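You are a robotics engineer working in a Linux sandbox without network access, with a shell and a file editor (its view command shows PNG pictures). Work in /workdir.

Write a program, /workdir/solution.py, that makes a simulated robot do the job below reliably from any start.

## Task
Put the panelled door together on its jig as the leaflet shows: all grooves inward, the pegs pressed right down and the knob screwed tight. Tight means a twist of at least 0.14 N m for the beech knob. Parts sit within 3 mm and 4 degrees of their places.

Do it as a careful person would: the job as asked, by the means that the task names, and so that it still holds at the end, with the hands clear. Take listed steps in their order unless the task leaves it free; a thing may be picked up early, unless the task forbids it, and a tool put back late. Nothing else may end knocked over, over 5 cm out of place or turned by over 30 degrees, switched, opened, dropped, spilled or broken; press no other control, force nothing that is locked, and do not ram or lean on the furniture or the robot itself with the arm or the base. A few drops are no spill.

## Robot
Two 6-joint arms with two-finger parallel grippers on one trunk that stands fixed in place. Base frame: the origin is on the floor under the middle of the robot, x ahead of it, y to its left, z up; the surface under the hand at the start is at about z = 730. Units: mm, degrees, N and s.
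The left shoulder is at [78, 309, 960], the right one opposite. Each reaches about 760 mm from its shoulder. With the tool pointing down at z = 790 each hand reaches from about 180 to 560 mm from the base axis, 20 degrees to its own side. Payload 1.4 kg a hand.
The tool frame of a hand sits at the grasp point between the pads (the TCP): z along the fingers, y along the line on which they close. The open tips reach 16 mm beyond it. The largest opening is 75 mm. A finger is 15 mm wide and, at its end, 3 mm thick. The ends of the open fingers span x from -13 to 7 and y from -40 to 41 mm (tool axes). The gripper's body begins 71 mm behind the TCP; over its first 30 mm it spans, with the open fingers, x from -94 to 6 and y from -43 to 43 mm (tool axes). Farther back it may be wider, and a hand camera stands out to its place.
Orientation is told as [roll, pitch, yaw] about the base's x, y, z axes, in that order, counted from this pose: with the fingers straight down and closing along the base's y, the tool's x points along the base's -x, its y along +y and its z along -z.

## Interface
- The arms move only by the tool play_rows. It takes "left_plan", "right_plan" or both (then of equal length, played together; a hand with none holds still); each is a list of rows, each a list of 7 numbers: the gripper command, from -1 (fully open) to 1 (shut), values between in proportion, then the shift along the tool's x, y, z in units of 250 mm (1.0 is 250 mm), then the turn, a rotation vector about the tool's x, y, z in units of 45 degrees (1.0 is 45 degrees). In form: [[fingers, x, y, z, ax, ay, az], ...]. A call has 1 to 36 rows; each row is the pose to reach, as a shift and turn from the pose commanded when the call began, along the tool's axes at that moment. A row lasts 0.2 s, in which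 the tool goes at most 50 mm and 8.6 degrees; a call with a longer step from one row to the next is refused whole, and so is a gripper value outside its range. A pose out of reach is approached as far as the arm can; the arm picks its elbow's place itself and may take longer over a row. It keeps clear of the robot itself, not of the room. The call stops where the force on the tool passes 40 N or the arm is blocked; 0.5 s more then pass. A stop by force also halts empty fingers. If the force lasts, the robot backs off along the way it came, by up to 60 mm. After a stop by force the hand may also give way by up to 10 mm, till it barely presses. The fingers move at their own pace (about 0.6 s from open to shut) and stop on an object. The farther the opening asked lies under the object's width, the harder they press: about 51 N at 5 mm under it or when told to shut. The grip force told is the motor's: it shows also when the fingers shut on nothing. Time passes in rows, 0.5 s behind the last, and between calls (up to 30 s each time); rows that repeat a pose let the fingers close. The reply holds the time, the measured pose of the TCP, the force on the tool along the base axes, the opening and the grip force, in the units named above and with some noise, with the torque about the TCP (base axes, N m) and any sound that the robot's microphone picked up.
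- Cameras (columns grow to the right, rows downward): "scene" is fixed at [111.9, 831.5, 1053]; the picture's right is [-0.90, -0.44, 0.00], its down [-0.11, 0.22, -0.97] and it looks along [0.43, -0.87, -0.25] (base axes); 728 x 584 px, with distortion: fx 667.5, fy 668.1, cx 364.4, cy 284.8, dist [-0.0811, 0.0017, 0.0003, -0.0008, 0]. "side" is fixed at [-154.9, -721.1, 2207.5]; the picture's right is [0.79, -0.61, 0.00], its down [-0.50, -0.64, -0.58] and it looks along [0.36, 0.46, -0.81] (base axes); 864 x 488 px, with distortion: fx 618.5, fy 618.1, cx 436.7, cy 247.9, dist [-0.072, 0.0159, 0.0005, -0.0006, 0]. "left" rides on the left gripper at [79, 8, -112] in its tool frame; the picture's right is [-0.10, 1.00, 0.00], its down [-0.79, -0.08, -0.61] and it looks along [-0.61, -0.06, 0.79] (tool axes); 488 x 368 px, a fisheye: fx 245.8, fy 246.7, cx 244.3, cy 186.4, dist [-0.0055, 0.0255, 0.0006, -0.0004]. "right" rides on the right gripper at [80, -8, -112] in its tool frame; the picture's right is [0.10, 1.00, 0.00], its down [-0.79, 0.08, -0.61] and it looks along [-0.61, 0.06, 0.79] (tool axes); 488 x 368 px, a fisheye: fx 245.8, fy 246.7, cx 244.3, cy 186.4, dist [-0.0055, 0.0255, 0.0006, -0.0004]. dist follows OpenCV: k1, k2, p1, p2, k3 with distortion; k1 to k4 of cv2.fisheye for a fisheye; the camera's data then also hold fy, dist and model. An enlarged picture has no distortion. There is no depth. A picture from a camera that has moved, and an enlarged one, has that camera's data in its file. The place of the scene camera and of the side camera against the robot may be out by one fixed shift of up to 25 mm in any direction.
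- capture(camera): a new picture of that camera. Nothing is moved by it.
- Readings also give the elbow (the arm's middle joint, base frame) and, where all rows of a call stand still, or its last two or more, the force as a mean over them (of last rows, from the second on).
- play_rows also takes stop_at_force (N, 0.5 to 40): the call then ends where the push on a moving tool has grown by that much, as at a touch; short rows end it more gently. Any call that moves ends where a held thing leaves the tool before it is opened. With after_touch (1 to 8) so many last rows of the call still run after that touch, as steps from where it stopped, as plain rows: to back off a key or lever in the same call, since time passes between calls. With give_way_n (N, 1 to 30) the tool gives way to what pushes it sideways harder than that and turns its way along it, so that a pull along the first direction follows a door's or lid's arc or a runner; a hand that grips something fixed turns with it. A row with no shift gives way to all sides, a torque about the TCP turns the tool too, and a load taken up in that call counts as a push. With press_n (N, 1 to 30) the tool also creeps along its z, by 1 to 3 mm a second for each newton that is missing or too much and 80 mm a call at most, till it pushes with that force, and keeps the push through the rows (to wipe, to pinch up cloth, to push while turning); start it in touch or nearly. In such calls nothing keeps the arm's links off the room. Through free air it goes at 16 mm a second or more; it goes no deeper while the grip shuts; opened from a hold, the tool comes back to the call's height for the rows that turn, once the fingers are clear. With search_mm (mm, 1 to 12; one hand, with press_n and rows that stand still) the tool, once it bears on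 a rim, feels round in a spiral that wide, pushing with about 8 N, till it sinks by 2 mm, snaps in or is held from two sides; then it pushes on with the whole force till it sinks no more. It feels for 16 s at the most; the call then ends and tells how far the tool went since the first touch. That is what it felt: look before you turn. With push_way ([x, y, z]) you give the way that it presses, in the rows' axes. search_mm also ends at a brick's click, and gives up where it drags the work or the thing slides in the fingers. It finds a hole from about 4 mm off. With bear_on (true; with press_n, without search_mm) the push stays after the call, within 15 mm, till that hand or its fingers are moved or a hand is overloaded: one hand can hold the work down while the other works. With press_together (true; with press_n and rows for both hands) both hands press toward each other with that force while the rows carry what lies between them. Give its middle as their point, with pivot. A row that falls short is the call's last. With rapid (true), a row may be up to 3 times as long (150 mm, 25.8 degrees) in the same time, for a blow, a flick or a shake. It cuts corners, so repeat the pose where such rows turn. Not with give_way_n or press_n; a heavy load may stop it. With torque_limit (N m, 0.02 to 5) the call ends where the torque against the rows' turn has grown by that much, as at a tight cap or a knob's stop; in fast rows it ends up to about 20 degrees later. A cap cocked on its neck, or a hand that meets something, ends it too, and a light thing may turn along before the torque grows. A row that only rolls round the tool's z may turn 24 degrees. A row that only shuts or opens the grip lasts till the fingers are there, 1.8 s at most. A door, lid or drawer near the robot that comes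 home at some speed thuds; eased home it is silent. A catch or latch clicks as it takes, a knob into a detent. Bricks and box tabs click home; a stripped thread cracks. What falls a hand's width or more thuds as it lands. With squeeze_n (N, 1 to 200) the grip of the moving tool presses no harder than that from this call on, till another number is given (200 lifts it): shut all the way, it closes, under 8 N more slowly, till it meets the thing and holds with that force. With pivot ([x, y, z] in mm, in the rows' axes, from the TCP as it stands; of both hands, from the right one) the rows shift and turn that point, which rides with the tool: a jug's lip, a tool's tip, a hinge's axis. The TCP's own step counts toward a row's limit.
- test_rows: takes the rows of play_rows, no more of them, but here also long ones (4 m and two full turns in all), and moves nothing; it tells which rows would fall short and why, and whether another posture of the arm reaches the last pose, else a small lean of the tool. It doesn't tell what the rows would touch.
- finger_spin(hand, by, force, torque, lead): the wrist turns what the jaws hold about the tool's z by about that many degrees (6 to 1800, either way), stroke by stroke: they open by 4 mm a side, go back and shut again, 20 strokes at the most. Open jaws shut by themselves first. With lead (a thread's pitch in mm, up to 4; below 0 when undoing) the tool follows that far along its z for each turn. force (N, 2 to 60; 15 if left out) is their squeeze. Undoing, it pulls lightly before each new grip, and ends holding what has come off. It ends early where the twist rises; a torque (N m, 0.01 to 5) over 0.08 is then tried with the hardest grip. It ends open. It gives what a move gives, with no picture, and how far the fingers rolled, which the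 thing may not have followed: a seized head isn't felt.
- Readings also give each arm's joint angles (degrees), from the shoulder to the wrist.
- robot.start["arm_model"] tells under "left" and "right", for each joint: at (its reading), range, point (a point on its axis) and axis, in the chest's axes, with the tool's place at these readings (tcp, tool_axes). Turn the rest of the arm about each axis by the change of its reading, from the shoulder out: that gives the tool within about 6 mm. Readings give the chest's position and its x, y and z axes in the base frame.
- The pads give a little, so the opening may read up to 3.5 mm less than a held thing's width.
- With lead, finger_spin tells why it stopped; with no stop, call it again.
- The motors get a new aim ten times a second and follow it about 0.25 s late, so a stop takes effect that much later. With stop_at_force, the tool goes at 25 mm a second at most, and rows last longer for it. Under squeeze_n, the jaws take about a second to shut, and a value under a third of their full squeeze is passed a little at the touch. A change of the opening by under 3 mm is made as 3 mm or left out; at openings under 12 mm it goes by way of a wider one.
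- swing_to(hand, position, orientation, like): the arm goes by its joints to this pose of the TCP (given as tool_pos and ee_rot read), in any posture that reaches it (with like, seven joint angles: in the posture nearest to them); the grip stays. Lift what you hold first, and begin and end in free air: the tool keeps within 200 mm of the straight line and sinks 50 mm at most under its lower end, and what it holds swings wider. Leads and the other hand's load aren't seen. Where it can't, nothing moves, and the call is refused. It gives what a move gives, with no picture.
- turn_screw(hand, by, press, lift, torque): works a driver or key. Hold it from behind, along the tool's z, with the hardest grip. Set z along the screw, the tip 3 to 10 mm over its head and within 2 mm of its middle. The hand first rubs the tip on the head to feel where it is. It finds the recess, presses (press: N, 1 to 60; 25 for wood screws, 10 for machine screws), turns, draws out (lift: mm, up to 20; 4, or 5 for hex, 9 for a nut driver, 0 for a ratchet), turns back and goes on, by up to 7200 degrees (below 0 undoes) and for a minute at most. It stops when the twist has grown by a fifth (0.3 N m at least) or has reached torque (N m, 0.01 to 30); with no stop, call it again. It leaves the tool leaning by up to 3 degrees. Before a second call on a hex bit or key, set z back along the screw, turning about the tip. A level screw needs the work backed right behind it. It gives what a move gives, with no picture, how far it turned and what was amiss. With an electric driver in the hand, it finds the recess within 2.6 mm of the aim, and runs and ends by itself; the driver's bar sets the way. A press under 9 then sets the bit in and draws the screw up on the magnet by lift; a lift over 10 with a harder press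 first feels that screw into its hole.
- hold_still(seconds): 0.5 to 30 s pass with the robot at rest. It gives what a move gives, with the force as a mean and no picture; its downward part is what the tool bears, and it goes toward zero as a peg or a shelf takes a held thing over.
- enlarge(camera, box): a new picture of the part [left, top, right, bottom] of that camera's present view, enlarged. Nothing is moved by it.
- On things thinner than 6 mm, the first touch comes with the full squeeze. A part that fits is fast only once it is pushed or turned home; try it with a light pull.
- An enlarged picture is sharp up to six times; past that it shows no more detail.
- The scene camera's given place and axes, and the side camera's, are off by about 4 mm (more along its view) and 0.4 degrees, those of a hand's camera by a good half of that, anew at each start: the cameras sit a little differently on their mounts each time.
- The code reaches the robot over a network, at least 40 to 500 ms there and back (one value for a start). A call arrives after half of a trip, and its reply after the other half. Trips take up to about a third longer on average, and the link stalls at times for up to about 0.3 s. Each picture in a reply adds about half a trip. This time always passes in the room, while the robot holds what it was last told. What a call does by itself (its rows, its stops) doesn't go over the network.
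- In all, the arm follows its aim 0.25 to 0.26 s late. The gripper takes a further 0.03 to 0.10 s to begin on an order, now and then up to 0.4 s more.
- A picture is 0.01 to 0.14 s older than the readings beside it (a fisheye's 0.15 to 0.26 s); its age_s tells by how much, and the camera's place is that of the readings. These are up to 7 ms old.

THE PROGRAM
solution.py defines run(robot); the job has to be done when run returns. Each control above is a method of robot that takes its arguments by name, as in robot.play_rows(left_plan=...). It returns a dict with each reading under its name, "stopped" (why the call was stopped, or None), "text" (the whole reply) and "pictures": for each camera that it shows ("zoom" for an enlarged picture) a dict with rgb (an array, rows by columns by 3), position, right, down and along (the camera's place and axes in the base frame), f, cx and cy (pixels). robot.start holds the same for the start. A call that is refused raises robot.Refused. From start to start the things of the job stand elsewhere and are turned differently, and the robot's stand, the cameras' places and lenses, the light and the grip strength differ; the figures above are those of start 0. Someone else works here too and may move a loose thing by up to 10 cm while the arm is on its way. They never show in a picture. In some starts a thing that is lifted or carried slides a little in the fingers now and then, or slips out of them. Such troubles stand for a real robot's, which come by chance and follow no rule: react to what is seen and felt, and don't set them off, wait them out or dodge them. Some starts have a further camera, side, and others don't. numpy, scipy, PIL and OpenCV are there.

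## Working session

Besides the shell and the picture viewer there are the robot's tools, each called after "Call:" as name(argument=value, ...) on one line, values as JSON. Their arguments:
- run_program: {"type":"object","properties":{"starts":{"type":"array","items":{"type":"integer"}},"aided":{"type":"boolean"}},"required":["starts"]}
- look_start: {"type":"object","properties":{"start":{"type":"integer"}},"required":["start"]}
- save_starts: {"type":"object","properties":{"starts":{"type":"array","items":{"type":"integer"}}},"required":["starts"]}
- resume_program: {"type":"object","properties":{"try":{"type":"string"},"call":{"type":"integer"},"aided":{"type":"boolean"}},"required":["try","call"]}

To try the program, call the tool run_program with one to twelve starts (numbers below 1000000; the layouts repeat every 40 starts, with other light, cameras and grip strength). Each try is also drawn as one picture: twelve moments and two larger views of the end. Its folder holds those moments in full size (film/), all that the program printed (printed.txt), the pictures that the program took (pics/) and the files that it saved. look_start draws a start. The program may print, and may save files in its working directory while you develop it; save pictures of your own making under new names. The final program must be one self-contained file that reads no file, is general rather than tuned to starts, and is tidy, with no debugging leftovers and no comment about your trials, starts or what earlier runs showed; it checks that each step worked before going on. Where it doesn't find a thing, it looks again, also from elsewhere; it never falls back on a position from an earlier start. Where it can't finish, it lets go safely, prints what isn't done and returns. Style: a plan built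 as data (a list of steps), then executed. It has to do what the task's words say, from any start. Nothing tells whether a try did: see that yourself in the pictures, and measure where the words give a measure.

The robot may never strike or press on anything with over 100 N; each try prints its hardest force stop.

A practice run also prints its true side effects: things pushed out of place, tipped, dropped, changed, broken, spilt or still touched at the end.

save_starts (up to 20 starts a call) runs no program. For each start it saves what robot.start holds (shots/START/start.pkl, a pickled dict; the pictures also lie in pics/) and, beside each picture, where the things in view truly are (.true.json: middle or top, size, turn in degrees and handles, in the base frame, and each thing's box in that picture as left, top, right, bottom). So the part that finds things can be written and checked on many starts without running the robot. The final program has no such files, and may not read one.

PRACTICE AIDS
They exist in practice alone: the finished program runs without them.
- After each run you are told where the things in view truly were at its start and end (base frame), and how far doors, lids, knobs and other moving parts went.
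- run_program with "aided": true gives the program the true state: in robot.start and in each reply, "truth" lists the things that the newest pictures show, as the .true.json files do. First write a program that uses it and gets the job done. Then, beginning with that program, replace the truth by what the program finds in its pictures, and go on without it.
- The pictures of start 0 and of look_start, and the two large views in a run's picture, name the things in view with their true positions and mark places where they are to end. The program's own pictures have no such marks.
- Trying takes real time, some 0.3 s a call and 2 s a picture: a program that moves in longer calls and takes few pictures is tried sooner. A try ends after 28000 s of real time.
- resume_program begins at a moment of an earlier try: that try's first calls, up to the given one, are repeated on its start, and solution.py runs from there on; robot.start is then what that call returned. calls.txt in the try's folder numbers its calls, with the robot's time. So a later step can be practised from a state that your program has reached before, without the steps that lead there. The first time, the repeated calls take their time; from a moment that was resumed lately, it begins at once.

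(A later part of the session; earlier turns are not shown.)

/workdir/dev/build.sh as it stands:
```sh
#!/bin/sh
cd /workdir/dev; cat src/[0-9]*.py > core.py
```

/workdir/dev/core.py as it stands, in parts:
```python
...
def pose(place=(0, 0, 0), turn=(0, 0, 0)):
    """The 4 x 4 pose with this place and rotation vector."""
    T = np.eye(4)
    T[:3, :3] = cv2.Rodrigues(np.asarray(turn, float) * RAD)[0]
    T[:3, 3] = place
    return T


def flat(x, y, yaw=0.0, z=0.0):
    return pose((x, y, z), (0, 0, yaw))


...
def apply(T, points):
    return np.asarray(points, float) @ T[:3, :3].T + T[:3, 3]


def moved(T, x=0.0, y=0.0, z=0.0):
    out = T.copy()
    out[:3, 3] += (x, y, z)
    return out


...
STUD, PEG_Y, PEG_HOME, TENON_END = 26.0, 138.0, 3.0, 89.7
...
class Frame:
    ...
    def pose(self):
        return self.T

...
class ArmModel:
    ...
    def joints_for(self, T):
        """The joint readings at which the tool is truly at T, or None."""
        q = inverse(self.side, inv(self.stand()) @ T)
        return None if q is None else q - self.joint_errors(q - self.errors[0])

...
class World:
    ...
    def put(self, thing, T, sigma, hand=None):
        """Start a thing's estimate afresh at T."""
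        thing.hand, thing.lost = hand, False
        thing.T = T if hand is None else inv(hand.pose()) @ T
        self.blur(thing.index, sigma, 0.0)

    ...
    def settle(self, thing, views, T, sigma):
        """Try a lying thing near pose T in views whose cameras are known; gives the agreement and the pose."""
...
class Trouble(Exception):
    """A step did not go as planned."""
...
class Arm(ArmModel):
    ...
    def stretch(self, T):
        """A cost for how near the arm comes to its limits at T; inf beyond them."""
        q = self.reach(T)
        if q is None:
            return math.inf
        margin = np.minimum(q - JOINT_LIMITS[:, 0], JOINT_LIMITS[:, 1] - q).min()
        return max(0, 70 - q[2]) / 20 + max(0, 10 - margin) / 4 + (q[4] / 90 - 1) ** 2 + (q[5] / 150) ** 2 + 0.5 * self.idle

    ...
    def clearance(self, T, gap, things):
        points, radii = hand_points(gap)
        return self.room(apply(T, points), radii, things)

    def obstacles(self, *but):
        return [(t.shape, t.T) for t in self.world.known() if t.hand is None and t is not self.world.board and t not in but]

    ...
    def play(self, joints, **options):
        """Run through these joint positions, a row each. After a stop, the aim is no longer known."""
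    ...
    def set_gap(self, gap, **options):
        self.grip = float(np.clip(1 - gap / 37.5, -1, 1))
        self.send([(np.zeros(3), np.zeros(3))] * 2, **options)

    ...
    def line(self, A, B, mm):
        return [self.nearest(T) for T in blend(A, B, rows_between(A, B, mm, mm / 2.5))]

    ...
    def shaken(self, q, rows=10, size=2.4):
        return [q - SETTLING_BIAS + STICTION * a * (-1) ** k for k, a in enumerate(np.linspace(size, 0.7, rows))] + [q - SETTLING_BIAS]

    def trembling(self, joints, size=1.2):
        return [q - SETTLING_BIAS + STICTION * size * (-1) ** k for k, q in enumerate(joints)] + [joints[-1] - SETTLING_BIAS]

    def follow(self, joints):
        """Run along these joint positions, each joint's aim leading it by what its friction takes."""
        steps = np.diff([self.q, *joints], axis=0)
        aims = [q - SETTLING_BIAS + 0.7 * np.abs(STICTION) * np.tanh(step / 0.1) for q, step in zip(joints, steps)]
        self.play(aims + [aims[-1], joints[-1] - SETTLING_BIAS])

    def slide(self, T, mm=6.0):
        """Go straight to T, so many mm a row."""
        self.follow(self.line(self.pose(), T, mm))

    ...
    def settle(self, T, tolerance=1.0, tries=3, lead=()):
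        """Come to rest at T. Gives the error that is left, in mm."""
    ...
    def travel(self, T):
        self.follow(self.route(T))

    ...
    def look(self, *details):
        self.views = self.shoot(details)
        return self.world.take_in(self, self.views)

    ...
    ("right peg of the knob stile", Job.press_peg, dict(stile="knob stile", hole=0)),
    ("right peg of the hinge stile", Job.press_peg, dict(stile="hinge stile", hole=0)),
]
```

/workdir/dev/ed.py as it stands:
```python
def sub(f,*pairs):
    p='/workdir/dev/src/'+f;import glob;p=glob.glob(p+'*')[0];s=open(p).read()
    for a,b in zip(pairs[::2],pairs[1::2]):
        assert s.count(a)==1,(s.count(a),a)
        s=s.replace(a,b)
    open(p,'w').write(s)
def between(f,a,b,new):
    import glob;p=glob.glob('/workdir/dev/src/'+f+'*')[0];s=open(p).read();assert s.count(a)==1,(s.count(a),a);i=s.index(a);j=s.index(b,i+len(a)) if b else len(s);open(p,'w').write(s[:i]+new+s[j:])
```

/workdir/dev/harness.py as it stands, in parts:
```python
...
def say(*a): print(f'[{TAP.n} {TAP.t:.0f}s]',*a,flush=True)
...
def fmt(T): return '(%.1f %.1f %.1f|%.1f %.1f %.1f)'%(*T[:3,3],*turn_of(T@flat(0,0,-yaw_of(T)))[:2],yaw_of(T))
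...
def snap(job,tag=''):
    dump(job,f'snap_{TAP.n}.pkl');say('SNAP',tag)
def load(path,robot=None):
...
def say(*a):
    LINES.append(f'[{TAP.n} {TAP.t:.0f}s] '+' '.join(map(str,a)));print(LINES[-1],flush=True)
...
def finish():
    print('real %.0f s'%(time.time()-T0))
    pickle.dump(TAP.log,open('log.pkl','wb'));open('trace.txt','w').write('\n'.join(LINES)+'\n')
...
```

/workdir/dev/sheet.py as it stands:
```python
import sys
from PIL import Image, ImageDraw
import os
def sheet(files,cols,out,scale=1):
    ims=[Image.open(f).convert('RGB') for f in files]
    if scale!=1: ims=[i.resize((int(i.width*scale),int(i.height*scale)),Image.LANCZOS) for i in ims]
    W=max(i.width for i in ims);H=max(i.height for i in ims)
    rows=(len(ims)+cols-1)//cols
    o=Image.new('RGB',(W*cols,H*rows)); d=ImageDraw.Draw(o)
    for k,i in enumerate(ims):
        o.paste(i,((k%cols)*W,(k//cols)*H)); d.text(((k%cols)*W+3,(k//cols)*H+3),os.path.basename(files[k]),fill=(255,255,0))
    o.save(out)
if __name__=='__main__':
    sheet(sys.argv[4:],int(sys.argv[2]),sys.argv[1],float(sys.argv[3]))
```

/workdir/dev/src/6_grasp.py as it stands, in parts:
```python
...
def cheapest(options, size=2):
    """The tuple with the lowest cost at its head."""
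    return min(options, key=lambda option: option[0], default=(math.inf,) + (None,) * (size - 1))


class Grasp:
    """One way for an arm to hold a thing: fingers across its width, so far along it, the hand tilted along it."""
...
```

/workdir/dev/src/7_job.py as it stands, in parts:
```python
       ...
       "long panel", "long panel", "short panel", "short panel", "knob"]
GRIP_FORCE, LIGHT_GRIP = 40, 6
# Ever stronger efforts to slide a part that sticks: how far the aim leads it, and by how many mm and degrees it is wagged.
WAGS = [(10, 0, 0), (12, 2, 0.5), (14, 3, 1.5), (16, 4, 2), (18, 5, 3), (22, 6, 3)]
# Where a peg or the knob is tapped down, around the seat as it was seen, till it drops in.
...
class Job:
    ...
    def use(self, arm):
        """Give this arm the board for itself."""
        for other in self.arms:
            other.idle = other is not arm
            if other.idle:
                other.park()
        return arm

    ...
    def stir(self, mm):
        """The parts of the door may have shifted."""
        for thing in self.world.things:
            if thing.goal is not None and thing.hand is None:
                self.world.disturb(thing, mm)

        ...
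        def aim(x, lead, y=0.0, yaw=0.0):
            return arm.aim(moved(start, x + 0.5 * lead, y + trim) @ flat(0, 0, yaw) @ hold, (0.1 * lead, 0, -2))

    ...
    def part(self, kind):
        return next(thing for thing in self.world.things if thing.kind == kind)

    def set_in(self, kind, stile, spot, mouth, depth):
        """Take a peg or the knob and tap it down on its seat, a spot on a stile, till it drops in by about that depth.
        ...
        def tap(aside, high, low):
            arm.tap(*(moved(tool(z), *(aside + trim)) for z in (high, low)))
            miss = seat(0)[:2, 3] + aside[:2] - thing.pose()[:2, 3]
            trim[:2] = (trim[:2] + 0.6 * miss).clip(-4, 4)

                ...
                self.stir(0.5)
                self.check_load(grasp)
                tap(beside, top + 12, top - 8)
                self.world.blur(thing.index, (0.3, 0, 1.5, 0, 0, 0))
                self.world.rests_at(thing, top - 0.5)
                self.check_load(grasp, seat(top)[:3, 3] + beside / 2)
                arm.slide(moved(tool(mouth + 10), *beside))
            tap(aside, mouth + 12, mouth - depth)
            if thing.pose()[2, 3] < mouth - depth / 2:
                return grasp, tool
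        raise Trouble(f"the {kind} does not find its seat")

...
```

```bash
cd /workdir; head -22 runs/036_start8/printed.txt | cut -c1-150; grep -E "tap|look" runs/036_start8/trace.txt | head -14 | cut -c1-170; python3 dev/sheet.py /tmp/s.png 4 0.5 runs/036_start8/z{0,4,8,12,16,20,24}.png
```

```text
[706 1413s] in (-92.8 24.7 25.7|0.5 0.1 165.0)
[707 1416s] in (-93.2 25.4 25.6|-0.3 -0.1 164.7)
[711 1417s] SNAP 
[711 1417s] window 90 1.55531767994175
[717 1436s] 0 gap 28.7 p0 [-0.6  1.2 46.6] p1 [-0.5  0.1 45.6] lag [-0.2  0.6  0.7 -0.3  0.2  0.3] m 0.04 0.04 [-0.6, -0.4, 0.2]
[721 1448s] 1 gap 29.4 p0 [-1.1 -1.5 40.2] p1 [-1.2  0.4 39. ] lag [-0.2 -0.   0.3  0.3  0.4  0. ] m 0.01 0.04 [1.0, 1.1, 2.3]
[725 1459s] 2 gap 29.0 p0 [-0.6 -0.5 43.2] p1 [-0.6  0.5 42.6] lag [-0.2  0.2  0.7 -0.2  0.3  0.2] m 0.04 0.04 [0.6, 1.1, 3.1]
[729 1471s] 3 gap 29.0 p0 [-1.4 -1.3 40.2] p1 [-2.5 -0.  39.3] lag [-0.2  0.2  0.1  0.2  0.5  0. ] m 0.0 0.0 [-0.7, -1.6, 0.5]
[733 1477s] (-94.1 -0.1 -0.0|0.0 0.0 89.9)
[735 1484s] 4 gap 29.4 p0 [ 1.1 -3.  38.4] p1 [-0.7  0.9 38. ] lag [-0.2 -0.3  0.7  0.2  0.   0. ] m -0.04 0.02 [0.7, 1.0, 1.6]
[739 1496s] 5 gap 29.0 p0 [-0.6 -0.6 44.5] p1 [-0.2  0.8 43.5] lag [-0.1  0.3  1.  -0.5  0.4  0.2] m 0.06 0.03 [-0.4, -0.5, 1.2]
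[743 1508s] 6 gap 28.7 p0 [-0.6 -0.4 40.3] p1 [-0.1  0.5 39.1] lag [-0.   0.2  0.2  0.4  0.6  0. ] m 0.02 0.01 [-0.7, 0.1, 0.8]
[747 1520s] 7 gap 28.7 p0 [-0.  -0.6 41.6] p1 [-0.2  1.3 40.5] lag [-0.2  0.4  0.4  0.3  0.3 -0.1] m -0.02 0.03 [1.0, 1.0, 2.6]
[751 1525s] (-94.4 0.6 0.0|0.0 0.0 89.9)
[753 1532s] 8 gap 29.0 p0 [ 1.2 -0.9 43.7] p1 [-1.2  1.4 42.7] lag [-0.2  0.6  0.5  0.   0.3  0.2] m 0.01 0.03 [0.1, -0.3, 2.1]
[757 1544s] 9 gap 28.7 p0 [ 0.1 -0.1 44.6] p1 [ 1.   0.3 43.8] lag [-0.   0.7  0.8 -0.4  0.2  0.2] m 0.04 0.02 [1.3, -0.1, 1.8]
[761 1556s] 10 gap 28.7 p0 [-0.8 -1.3 41.5] p1 [-1.   0.9 40.4] lag [-0.2  0.4  0.6 -0.2  0.3  0.2] m -0.06 0.05 [1.0, 1.5, 1.9]
[765 1568s] 11 gap 29.0 p0 [-0.2  0.1 43.4] p1 [-0.   0.2 42. ] lag [-0.1  0.8  0.2  0.   0.2  0. ] m -0.03 -0.01 [-1.2, -1.8, 0.2]
[769 1574s] (-94.2 0.5 0.0|0.0 0.0 89.6)
[771 1581s] 12 gap 29.0 p0 [ 0.2  0.1 37.8] p1 [-0.9  1.1 37.4] lag [-0.2  0.   0.6  0.1  0.2  0. ] m 0.02 0.0 [1.1, 1.5, 2.2]
[775 1593s] 13 gap 28.7 p0 [-0.6 -0.  42.4] p1 [ 0.7  0.  41.7] lag [-0.   0.5  0.8 -0.4  0.3  0.3] m 0.0 0.01 [1.0, -0.2, 2.1]
[779 1605s] 14 gap 29.0 p0 [-0.2  0.5 40.4] p1 [ 0.8  0.1 39.7] lag [-0.   0.4  0.7 -0.2  0.2  0.2] m -0.01 0.01 [-0.7, 0.4, -0.2]
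[687 1372s]  look r (-123.3 -371.6 58.0|-0.1 -0.3 -0.0) corr [0.8 1.2 0.3] k:54/1.00/1.0 F(-127.4 -372.5 0.0|0.0 0.0 -0.1) [ 0.5 -1.1 -0.3] 50.0
[691 1380s]  look r (-124.9 -372.6 57.9|-0.0 0.0 -0.3) corr [ 0.5 -0.   0.2] k:9/1.00/1.0 L(-127.1 -372.5 29.0|-0.1 0.1 -0.2) [ 0.1  0.7 -0.1] 28.7
[694 1390s]  look r (-93.2 -4.0 76.0|-0.2 -0.0 164.7) corr [ 0.1  0.2 -0.5] k:0/0.00/0.0 L(-91.1 -4.8 47.1|-0.1 -0.1 164.8) [-0.2 -0.9 -0.3] 28.7
[695 1392s]   tap aim [-93.1  -3.9  12. ] got [-91.9  -2.5  19.1] [-0.8, -0.5, 5.9]
[697 1392s]  look r (-95.5 -1.0 48.4|0.2 -0.0 165.2) corr [-1.4  0.9  0.3] mr:23/0.52/0.0 k:0/0.00/0.0 L(-93.3 -1.5 19.5|0.2 -0.1 165.3) [-0.8 -0.5  5.9] 28.7
[699 1397s]   tap aim [-93.9  25.2  23. ] got [-94.3  27.2  31.4] [-0.9, 0.0, 4.5]
[700 1399s]   tap aim [-93.2  24.5  23. ] got [-93.2  27.5  31.5] [0.9, 1.0, 6.0]
[701 1402s]   tap aim [-93.1  23.6  23. ] got [-94.4  25.3  31.4] [-1.1, 0.4, 5.5]
[702 1404s]   tap aim [-91.2  24.1  23. ] got [-91.8  25.3  28.5] [-0.4, -0.2, 0.7]
[703 1406s]   tap aim [-92.1  25.7  23. ] got [-92.5  28.1  31.4] [-1.0, 1.1, 6.9]
[704 1409s]   tap aim [-93.6  24.8  23. ] got [-93.2  26.3  31.5] [0.1, 0.3, 7.0]
[705 1411s]   tap aim [-94.1  23.6  23. ] got [-94.6  25.8  31.2] [-1.0, -0.5, 4.9]
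[706 1413s]   tap aim [-92.5  23.   23. ] got [-92.8  24.7  25.7] [-0.2, 0.5, 2.8]
[710 1417s]  look r (-95.5 26.2 53.5|-0.5 -0.1 164.7) corr [ 0.6 -0.  -0.1] k:24/0.29/0.2 F(-93.1 26.1 22.7|0.0 0.0 0.0) [-0.1  0.6  0.7] 45.5
```

View /tmp/s.png

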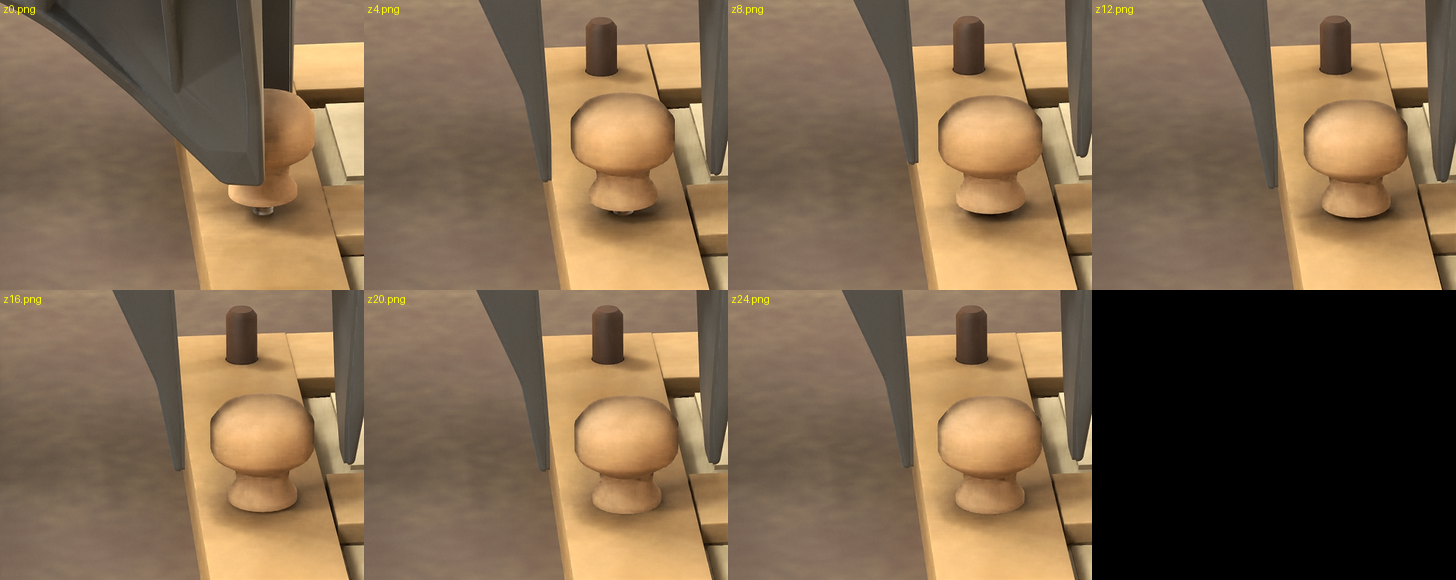

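```bash
cd /workdir; cat > /tmp/e.py <<'EOF'
import sys;sys.path.insert(0,'/workdir/dev')
from ed import *
sub('7','''            if thing.pose()[2, 3] < mouth - depth / 2:''','''            if thing.pose()[2, 3] < mouth - 2.8:''',
'''GRIP_FORCE, LIGHT_GRIP = 40, 6
''','''GRIP_FORCE, LIGHT_GRIP = 40, 6
TIGHT = 0.2    # N m on the knob: the 0.14 that is asked for, and a margin for the reading
''')
s=open('/workdir/dev/src/7_job.py').read().rstrip('\n')+'''

    def set_knob(self):
        stile = self.part("knob stile")
        grasp, tool = self.set_in("knob", stile, (STUD, 0), 32, 9)
        arm, knob = grasp.arm, grasp.thing
        arm.play(arm.shaken(arm.aim(tool(25), (0, 0, -3))))
        if knob.pose()[2, 3] > 28:
            raise Trouble("the knob does not go on its stud")
        arm.play(arm.shaken(arm.aim(tool(26)), 4, 1.2))
        arm.set_gap(grasp.gap)
        arm.load, knob.fixed = None, True
        self.world.put(knob, flat(*apply(stile.T, (STUD, 0, 0))[:2], 0, 24), (0.2, 0.2, 0, 0, 0, 0))
        arm.slide(moved(arm.pose(), z=grasp.rise), 4)

    def screw_knob(self):
        """Spin the knob down with a light grip, tighten it with a firm one, and push the door's joints shut by it."""
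        stile, knob = self.part("knob stile"), self.part("knob")
        _, grasp, first, sweep = plan_spin(self.arms, knob)
        arm, squeeze, twist = self.use(grasp.arm), 15, 0.0

        def tool(turn, x=0.0, y=0.0):
            return grasp.tool(flat(stile.goal[0, 3] + x, STUD + y, first - turn, knob.T[2, 3]))

        def grip(force):
            arm.set_gap(0, squeeze_n=force)
            if abs(arm.gap - grasp.width + 1) > 3:
                raise Trouble("the knob is not on its stud")

        def shut_joints(turn):
            wag = [tool(turn, 0, size * (-1) ** (k // 2)) for k, size in enumerate(np.linspace(5, 0, 12))]
            arm.play(arm.trembling([arm.aim(T, (min(2 * k + 2, 7), 0, 0)) for k, T in enumerate(wag)]
                                   + [arm.aim(tool(turn), (force, 0, 0)) for force in (7, 7, 5, 3, 1, 0.5)]))

        def regrip(turn, force):
            arm.set_gap(grasp.gap)
            arm.follow([arm.aim(tool(a)) for a in np.linspace(turn, 0, 2 + turn // 8)[1:]])
            self.stir(0.7)
            arm.look()
            if np.abs(arm.pose() - tool(0))[:3, 3].max() > 3.5:
                arm.settle(tool(0), tries=1)
            grip(force)

        arm.set_gap(grasp.gap)
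        arm.travel(moved(tool(0), z=grasp.rise))
        arm.look()
        arm.settle(tool(0), lead=arm.line(arm.pose(), moved(tool(0), z=3), 6))
        grip(squeeze)
        for _ in range(3600 // sweep):
            firm = squeeze > 15
            turn = 40 if firm else sweep
            angles = np.linspace(0, turn, 10 if firm else 2 + turn // 8)[1:]
            arm.follow([arm.aim(tool(a), (firm * min(a / 3, 4), 0, -1.5)) for a in angles])
            twist = arm.reply[arm.name + "_moment"][2]
            if firm:
                shut_joints(turn - 1)
            if firm and twist > TIGHT:
                break
            knob.T = moved(knob.T, z=-min(turn / 360, knob.T[2, 3] - 20))
            squeeze = max(squeeze + 8, 30) if twist > 0.065 else 15
            regrip(turn, squeeze)
        else:
            raise Trouble("the knob does not get tight")
        print(f"The knob is tight at {twist:.2f} N m.")
        arm.set_gap(grasp.gap)
        arm.slide(moved(arm.pose(), z=grasp.rise), 4)
        self.stir(1)
        arm.look()
'''
open('/workdir/dev/src/7_job.py','w').write(s)
s=open('/workdir/dev/src/6_grasp.py').read().rstrip('\n')+'''


def plan_spin(arms, knob):
    """The best way to turn the knob clockwise in strokes: cost, grasp, the yaw at which a stroke begins, and its angle."""
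    things, options = arms[0].obstacles(knob), []
    for arm in arms:
        grasp = Grasp(arm, knob, 0, 0, 0)
        tools = {yaw: grasp.tool(flat(*knob.T[:2, 3], yaw, 18)) for yaw in range(0, 360, 15)}
        costs = {yaw: arm.stretch(T) if arm.clearance(T, grasp.gap, things) > 2 else math.inf for yaw, T in tools.items()}
        for first, sweep in itertools.product(tools, (150, 120, 90, 60)):
            rolls = [arm.joints_for(tools[(first - a) % 360]) for a in (0, sweep)]
            cost = max(costs[(first - a) % 360] for a in range(0, sweep + 1, 15))
            if cost < math.inf and abs(rolls[0][5] - rolls[1][5]) < sweep + 40:
                options.append((cost + 300 / sweep, grasp, first, sweep))
    if not options:
        raise Trouble("no hand can turn the knob")
    return cheapest(options)
'''
open('/workdir/dev/src/6_grasp.py','w').write(s)
sub('8','''dict(stile="hinge stile", hole=0)),
''','''dict(stile="hinge stile", hole=0)),
    ("knob on its stud", Job.set_knob, {}),
    ("knob screwed tight", Job.screw_knob, {}),
''')
EOF
python3 /tmp/e.py; sh dev/build.sh; cat > solution.py <<'EOF'
import sys;sys.path.insert(0,'/workdir/dev')
from harness import *
import harness
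def run(robot):
    r=tap(robot,684);job=load('/workdir/runs/031_start8/snap_684.pkl',r)
    try:
        job.set_knob();snap(job);job.screw_knob();snap(job);say(fmt(job.part('knob stile').T),fmt(job.part('hinge stile').T))
    except Trouble as e: say('TROUBLE',e)
    finally: finish()
EOF
OMP_NUM_THREADS=1 python3 - <<'EOF'
import sys;sys.path.insert(0,'dev');from harness import *
job=load('runs/036_start8/snap_711.pkl');B=job.world.base.T.copy()
for bx,by in ((435,55),(335,-45),(335,105),(485,105),(485,-45),(385,-45)):
    job.world.base.T=moved(B,435-bx,55-by);t=time.time()
    c,g,f,s=plan_spin(job.arms,job.part('knob'));print(bx,by,round(c,1),g.arm.name,f,s,round(time.time()-t,2))
EOF
```

```text
435 55 2.7 left 30 150 0.12
335 -45 2.8 right 90 120 0.11
335 105 2.9 left 60 150 0.11
485 105 2.7 left 45 150 0.1
485 -45 2.3 right 105 150 0.11
385 -45 2.3 right 120 150 0.12
```

Call:
resume_program(try="031_start8", call=684)

```text
start 8: the program ran to its end; ended at 1663 s after 114 calls; force stops 0; side effects: none; picture: runs/037_start8/film.png
truly, at the start (base frame, mm): knob stile middle [582.0, 55.0, 766.0], turned -90.0 degrees; end rail middle [497.0, 277.0, 760.0], turned -90.0 degrees; end rail middle [497.0, 417.0, 760.0], turned -90.0 degrees; middle rail middle [497.0, 347.0, 760.0], turned -90.0 degrees; long muntin middle [359.0, 345.0, 760.0], turned -90.0 degrees; short muntin middle [297.0, 325.0, 760.0], turned -90.0 degrees; long panel middle [563.0, -230.0, 759.0], turned -90.0 degrees; short panel middle [387.0, -177.0, 759.0], turned -90.0 degrees; long panel middle [476.0, -230.0, 759.0], turned -90.0 degrees; short panel middle [387.0, -294.0, 759.0], turned -90.0 degrees; walnut peg middle [307.0, -150.0, 769.0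], turned -90.0 degrees; walnut peg middle [307.0, -188.0, 769.0], turned -90.0 degrees; walnut peg middle [307.0, -226.0, 769.0], turned -90.0 degrees; walnut peg middle [307.0, -264.0, 769.0], turned -90.0 degrees; beech knob middle [307.0, -317.0, 765.0], turned -90.0 degrees; door jig board middle [435.0, 55.0, 747.0], turned -90.0 degrees
truly, at the end (base frame, mm): knob stile middle [342.0, 55.0, 766.0], turned -90.0 degrees; end rail middle [423.0, -85.0, 760.0], turned -90.0 degrees; end rail middle [424.0, 195.0, 760.0], turned 90.0 degrees; middle rail middle [424.0, 81.0, 760.0], turned -90.0 degrees; long muntin middle [423.0, 0.0, 760.0], turned 90.0 degrees; short muntin middle [423.0, 137.0, 760.0], turned 90.0 degrees; long panel middle [385.0, 0.0, 759.0], turned 90.0 degrees; short panel middle [462.0, 137.0, 759.0], turned -90.0 degrees; long panel middle [461.0, -1.0, 759.0], turned -90.0 degrees; short panel middle [385.0, 137.0, 759.0], turned -90.0 degrees; walnut peg middle [344.0, -83.0, 770.0], turned -77.0 degrees; walnut peg middle [345.0, 193.0, 770.0], turned 78.0 degrees; walnut peg middle [502.0, 193.0, 770.0], turned -46.0 degrees; walnut peg middle [501.0, -83.0, 770.0], turned 32.0 degrees; beech knob middle [342.0, 81.0, 785.0], turned 75.0 degrees; door jig board middle [435.0, 55.0, 747.0], turned -90.0 degrees
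[705 1409s] SNAP 
The knob is tight at 0.33 N m.
[798 1663s] SNAP 
[798 1663s] (-93.4 0.5 0.0|0.0 0.0 89.6) (69.2 -0.2 -0.0|0.0 0.0 90.0)
real 377 s
```

```bash
cd /workdir; python3 - <<'EOF'
import pickle
for n,k,kw,r in pickle.load(open('runs/037_start8/log.pkl','rb')):
    if n>705 and k=='play_rows':
        a='left' if 'left_plan' in kw else 'right'
        if r[a+'_finger_gap']<35 and len(kw[a+'_plan'])>2: print(n,a[0],len(kw[a+'_plan']),r['time'],r[a+'_moment'][2],r[a+'_gripper_force'],r[a+'_ft_force'],r.get('heard',''))
EOF
grep -c . runs/037_start8/trace.txt; grep -E "tap" runs/037_start8/trace.txt
```

```text
713 l 22 1437.1 0.02 12.7 [0.2, 0.1, 1.4] 
718 l 22 1450.9 0.03 13.9 [-0.1, -0.3, 0.6] 
723 l 22 1464.7 0.08 12.2 [0.5, -0.3, 1.0] 
728 l 11 1475.7 0.01 29.3 [-3.5, 0.2, 1.4] 
729 l 19 1480.1 -0.02 29.3 [0.9, -0.2, 0.5] 
734 l 22 1491.1 0.01 13.2 [0.0, 0.7, 0.1] 
739 l 22 1505.0 0.05 13.1 [0.8, -0.9, 1.8] 
744 l 22 1518.8 0.02 12.4 [-0.9, 0.3, 0.5] 
749 l 22 1532.7 0.06 13.3 [0.2, -0.2, 1.7] 
754 l 22 1546.8 0.02 12.2 [0.5, -0.4, 1.1] 
759 l 22 1560.7 0.06 14.6 [0.0, 0.7, 1.1] 
764 l 22 1574.5 -0.01 13.4 [0.7, -1.2, 0.8] 
769 l 22 1588.3 0.02 12.8 [-0.5, 0.4, 0.4] 
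774 l 22 1602.2 0.04 12.7 [0.3, 0.0, 2.0] 
779 l 22 1616.0 0.04 13.8 [0.1, 0.0, 0.6] 
784 l 22 1629.8 0.05 12.4 [-0.7, 1.9, -0.5] 
789 l 22 1643.6 0.12 12.2 [-0.8, 0.5, 0.2] 
794 l 11 1654.7 0.33 27.9 [-1.8, 0.3, 0.8] 
795 l 19 1659.0 0.09 27.5 [1.1, -1.0, -0.1] 
31
[695 1392s]   tap aim [-93.1  -4.   12. ] got [-91.5  -2.4  19.1] [0.2, 0.5, 4.8]
[699 1397s]   tap aim [-94.1  25.1  23. ] got [-94.7  27.9  31.1] [-1.0, 0.4, 4.6]
[700 1399s]   tap aim [-93.2  24.   23. ] got [-93.   26.3  31.3] [-0.5, -0.6, 5.8]
[701 1401s]   tap aim [-93.3  23.9  23. ] got [-93.1  24.8  25.5] [0.1, 0.6, 2.7]
```

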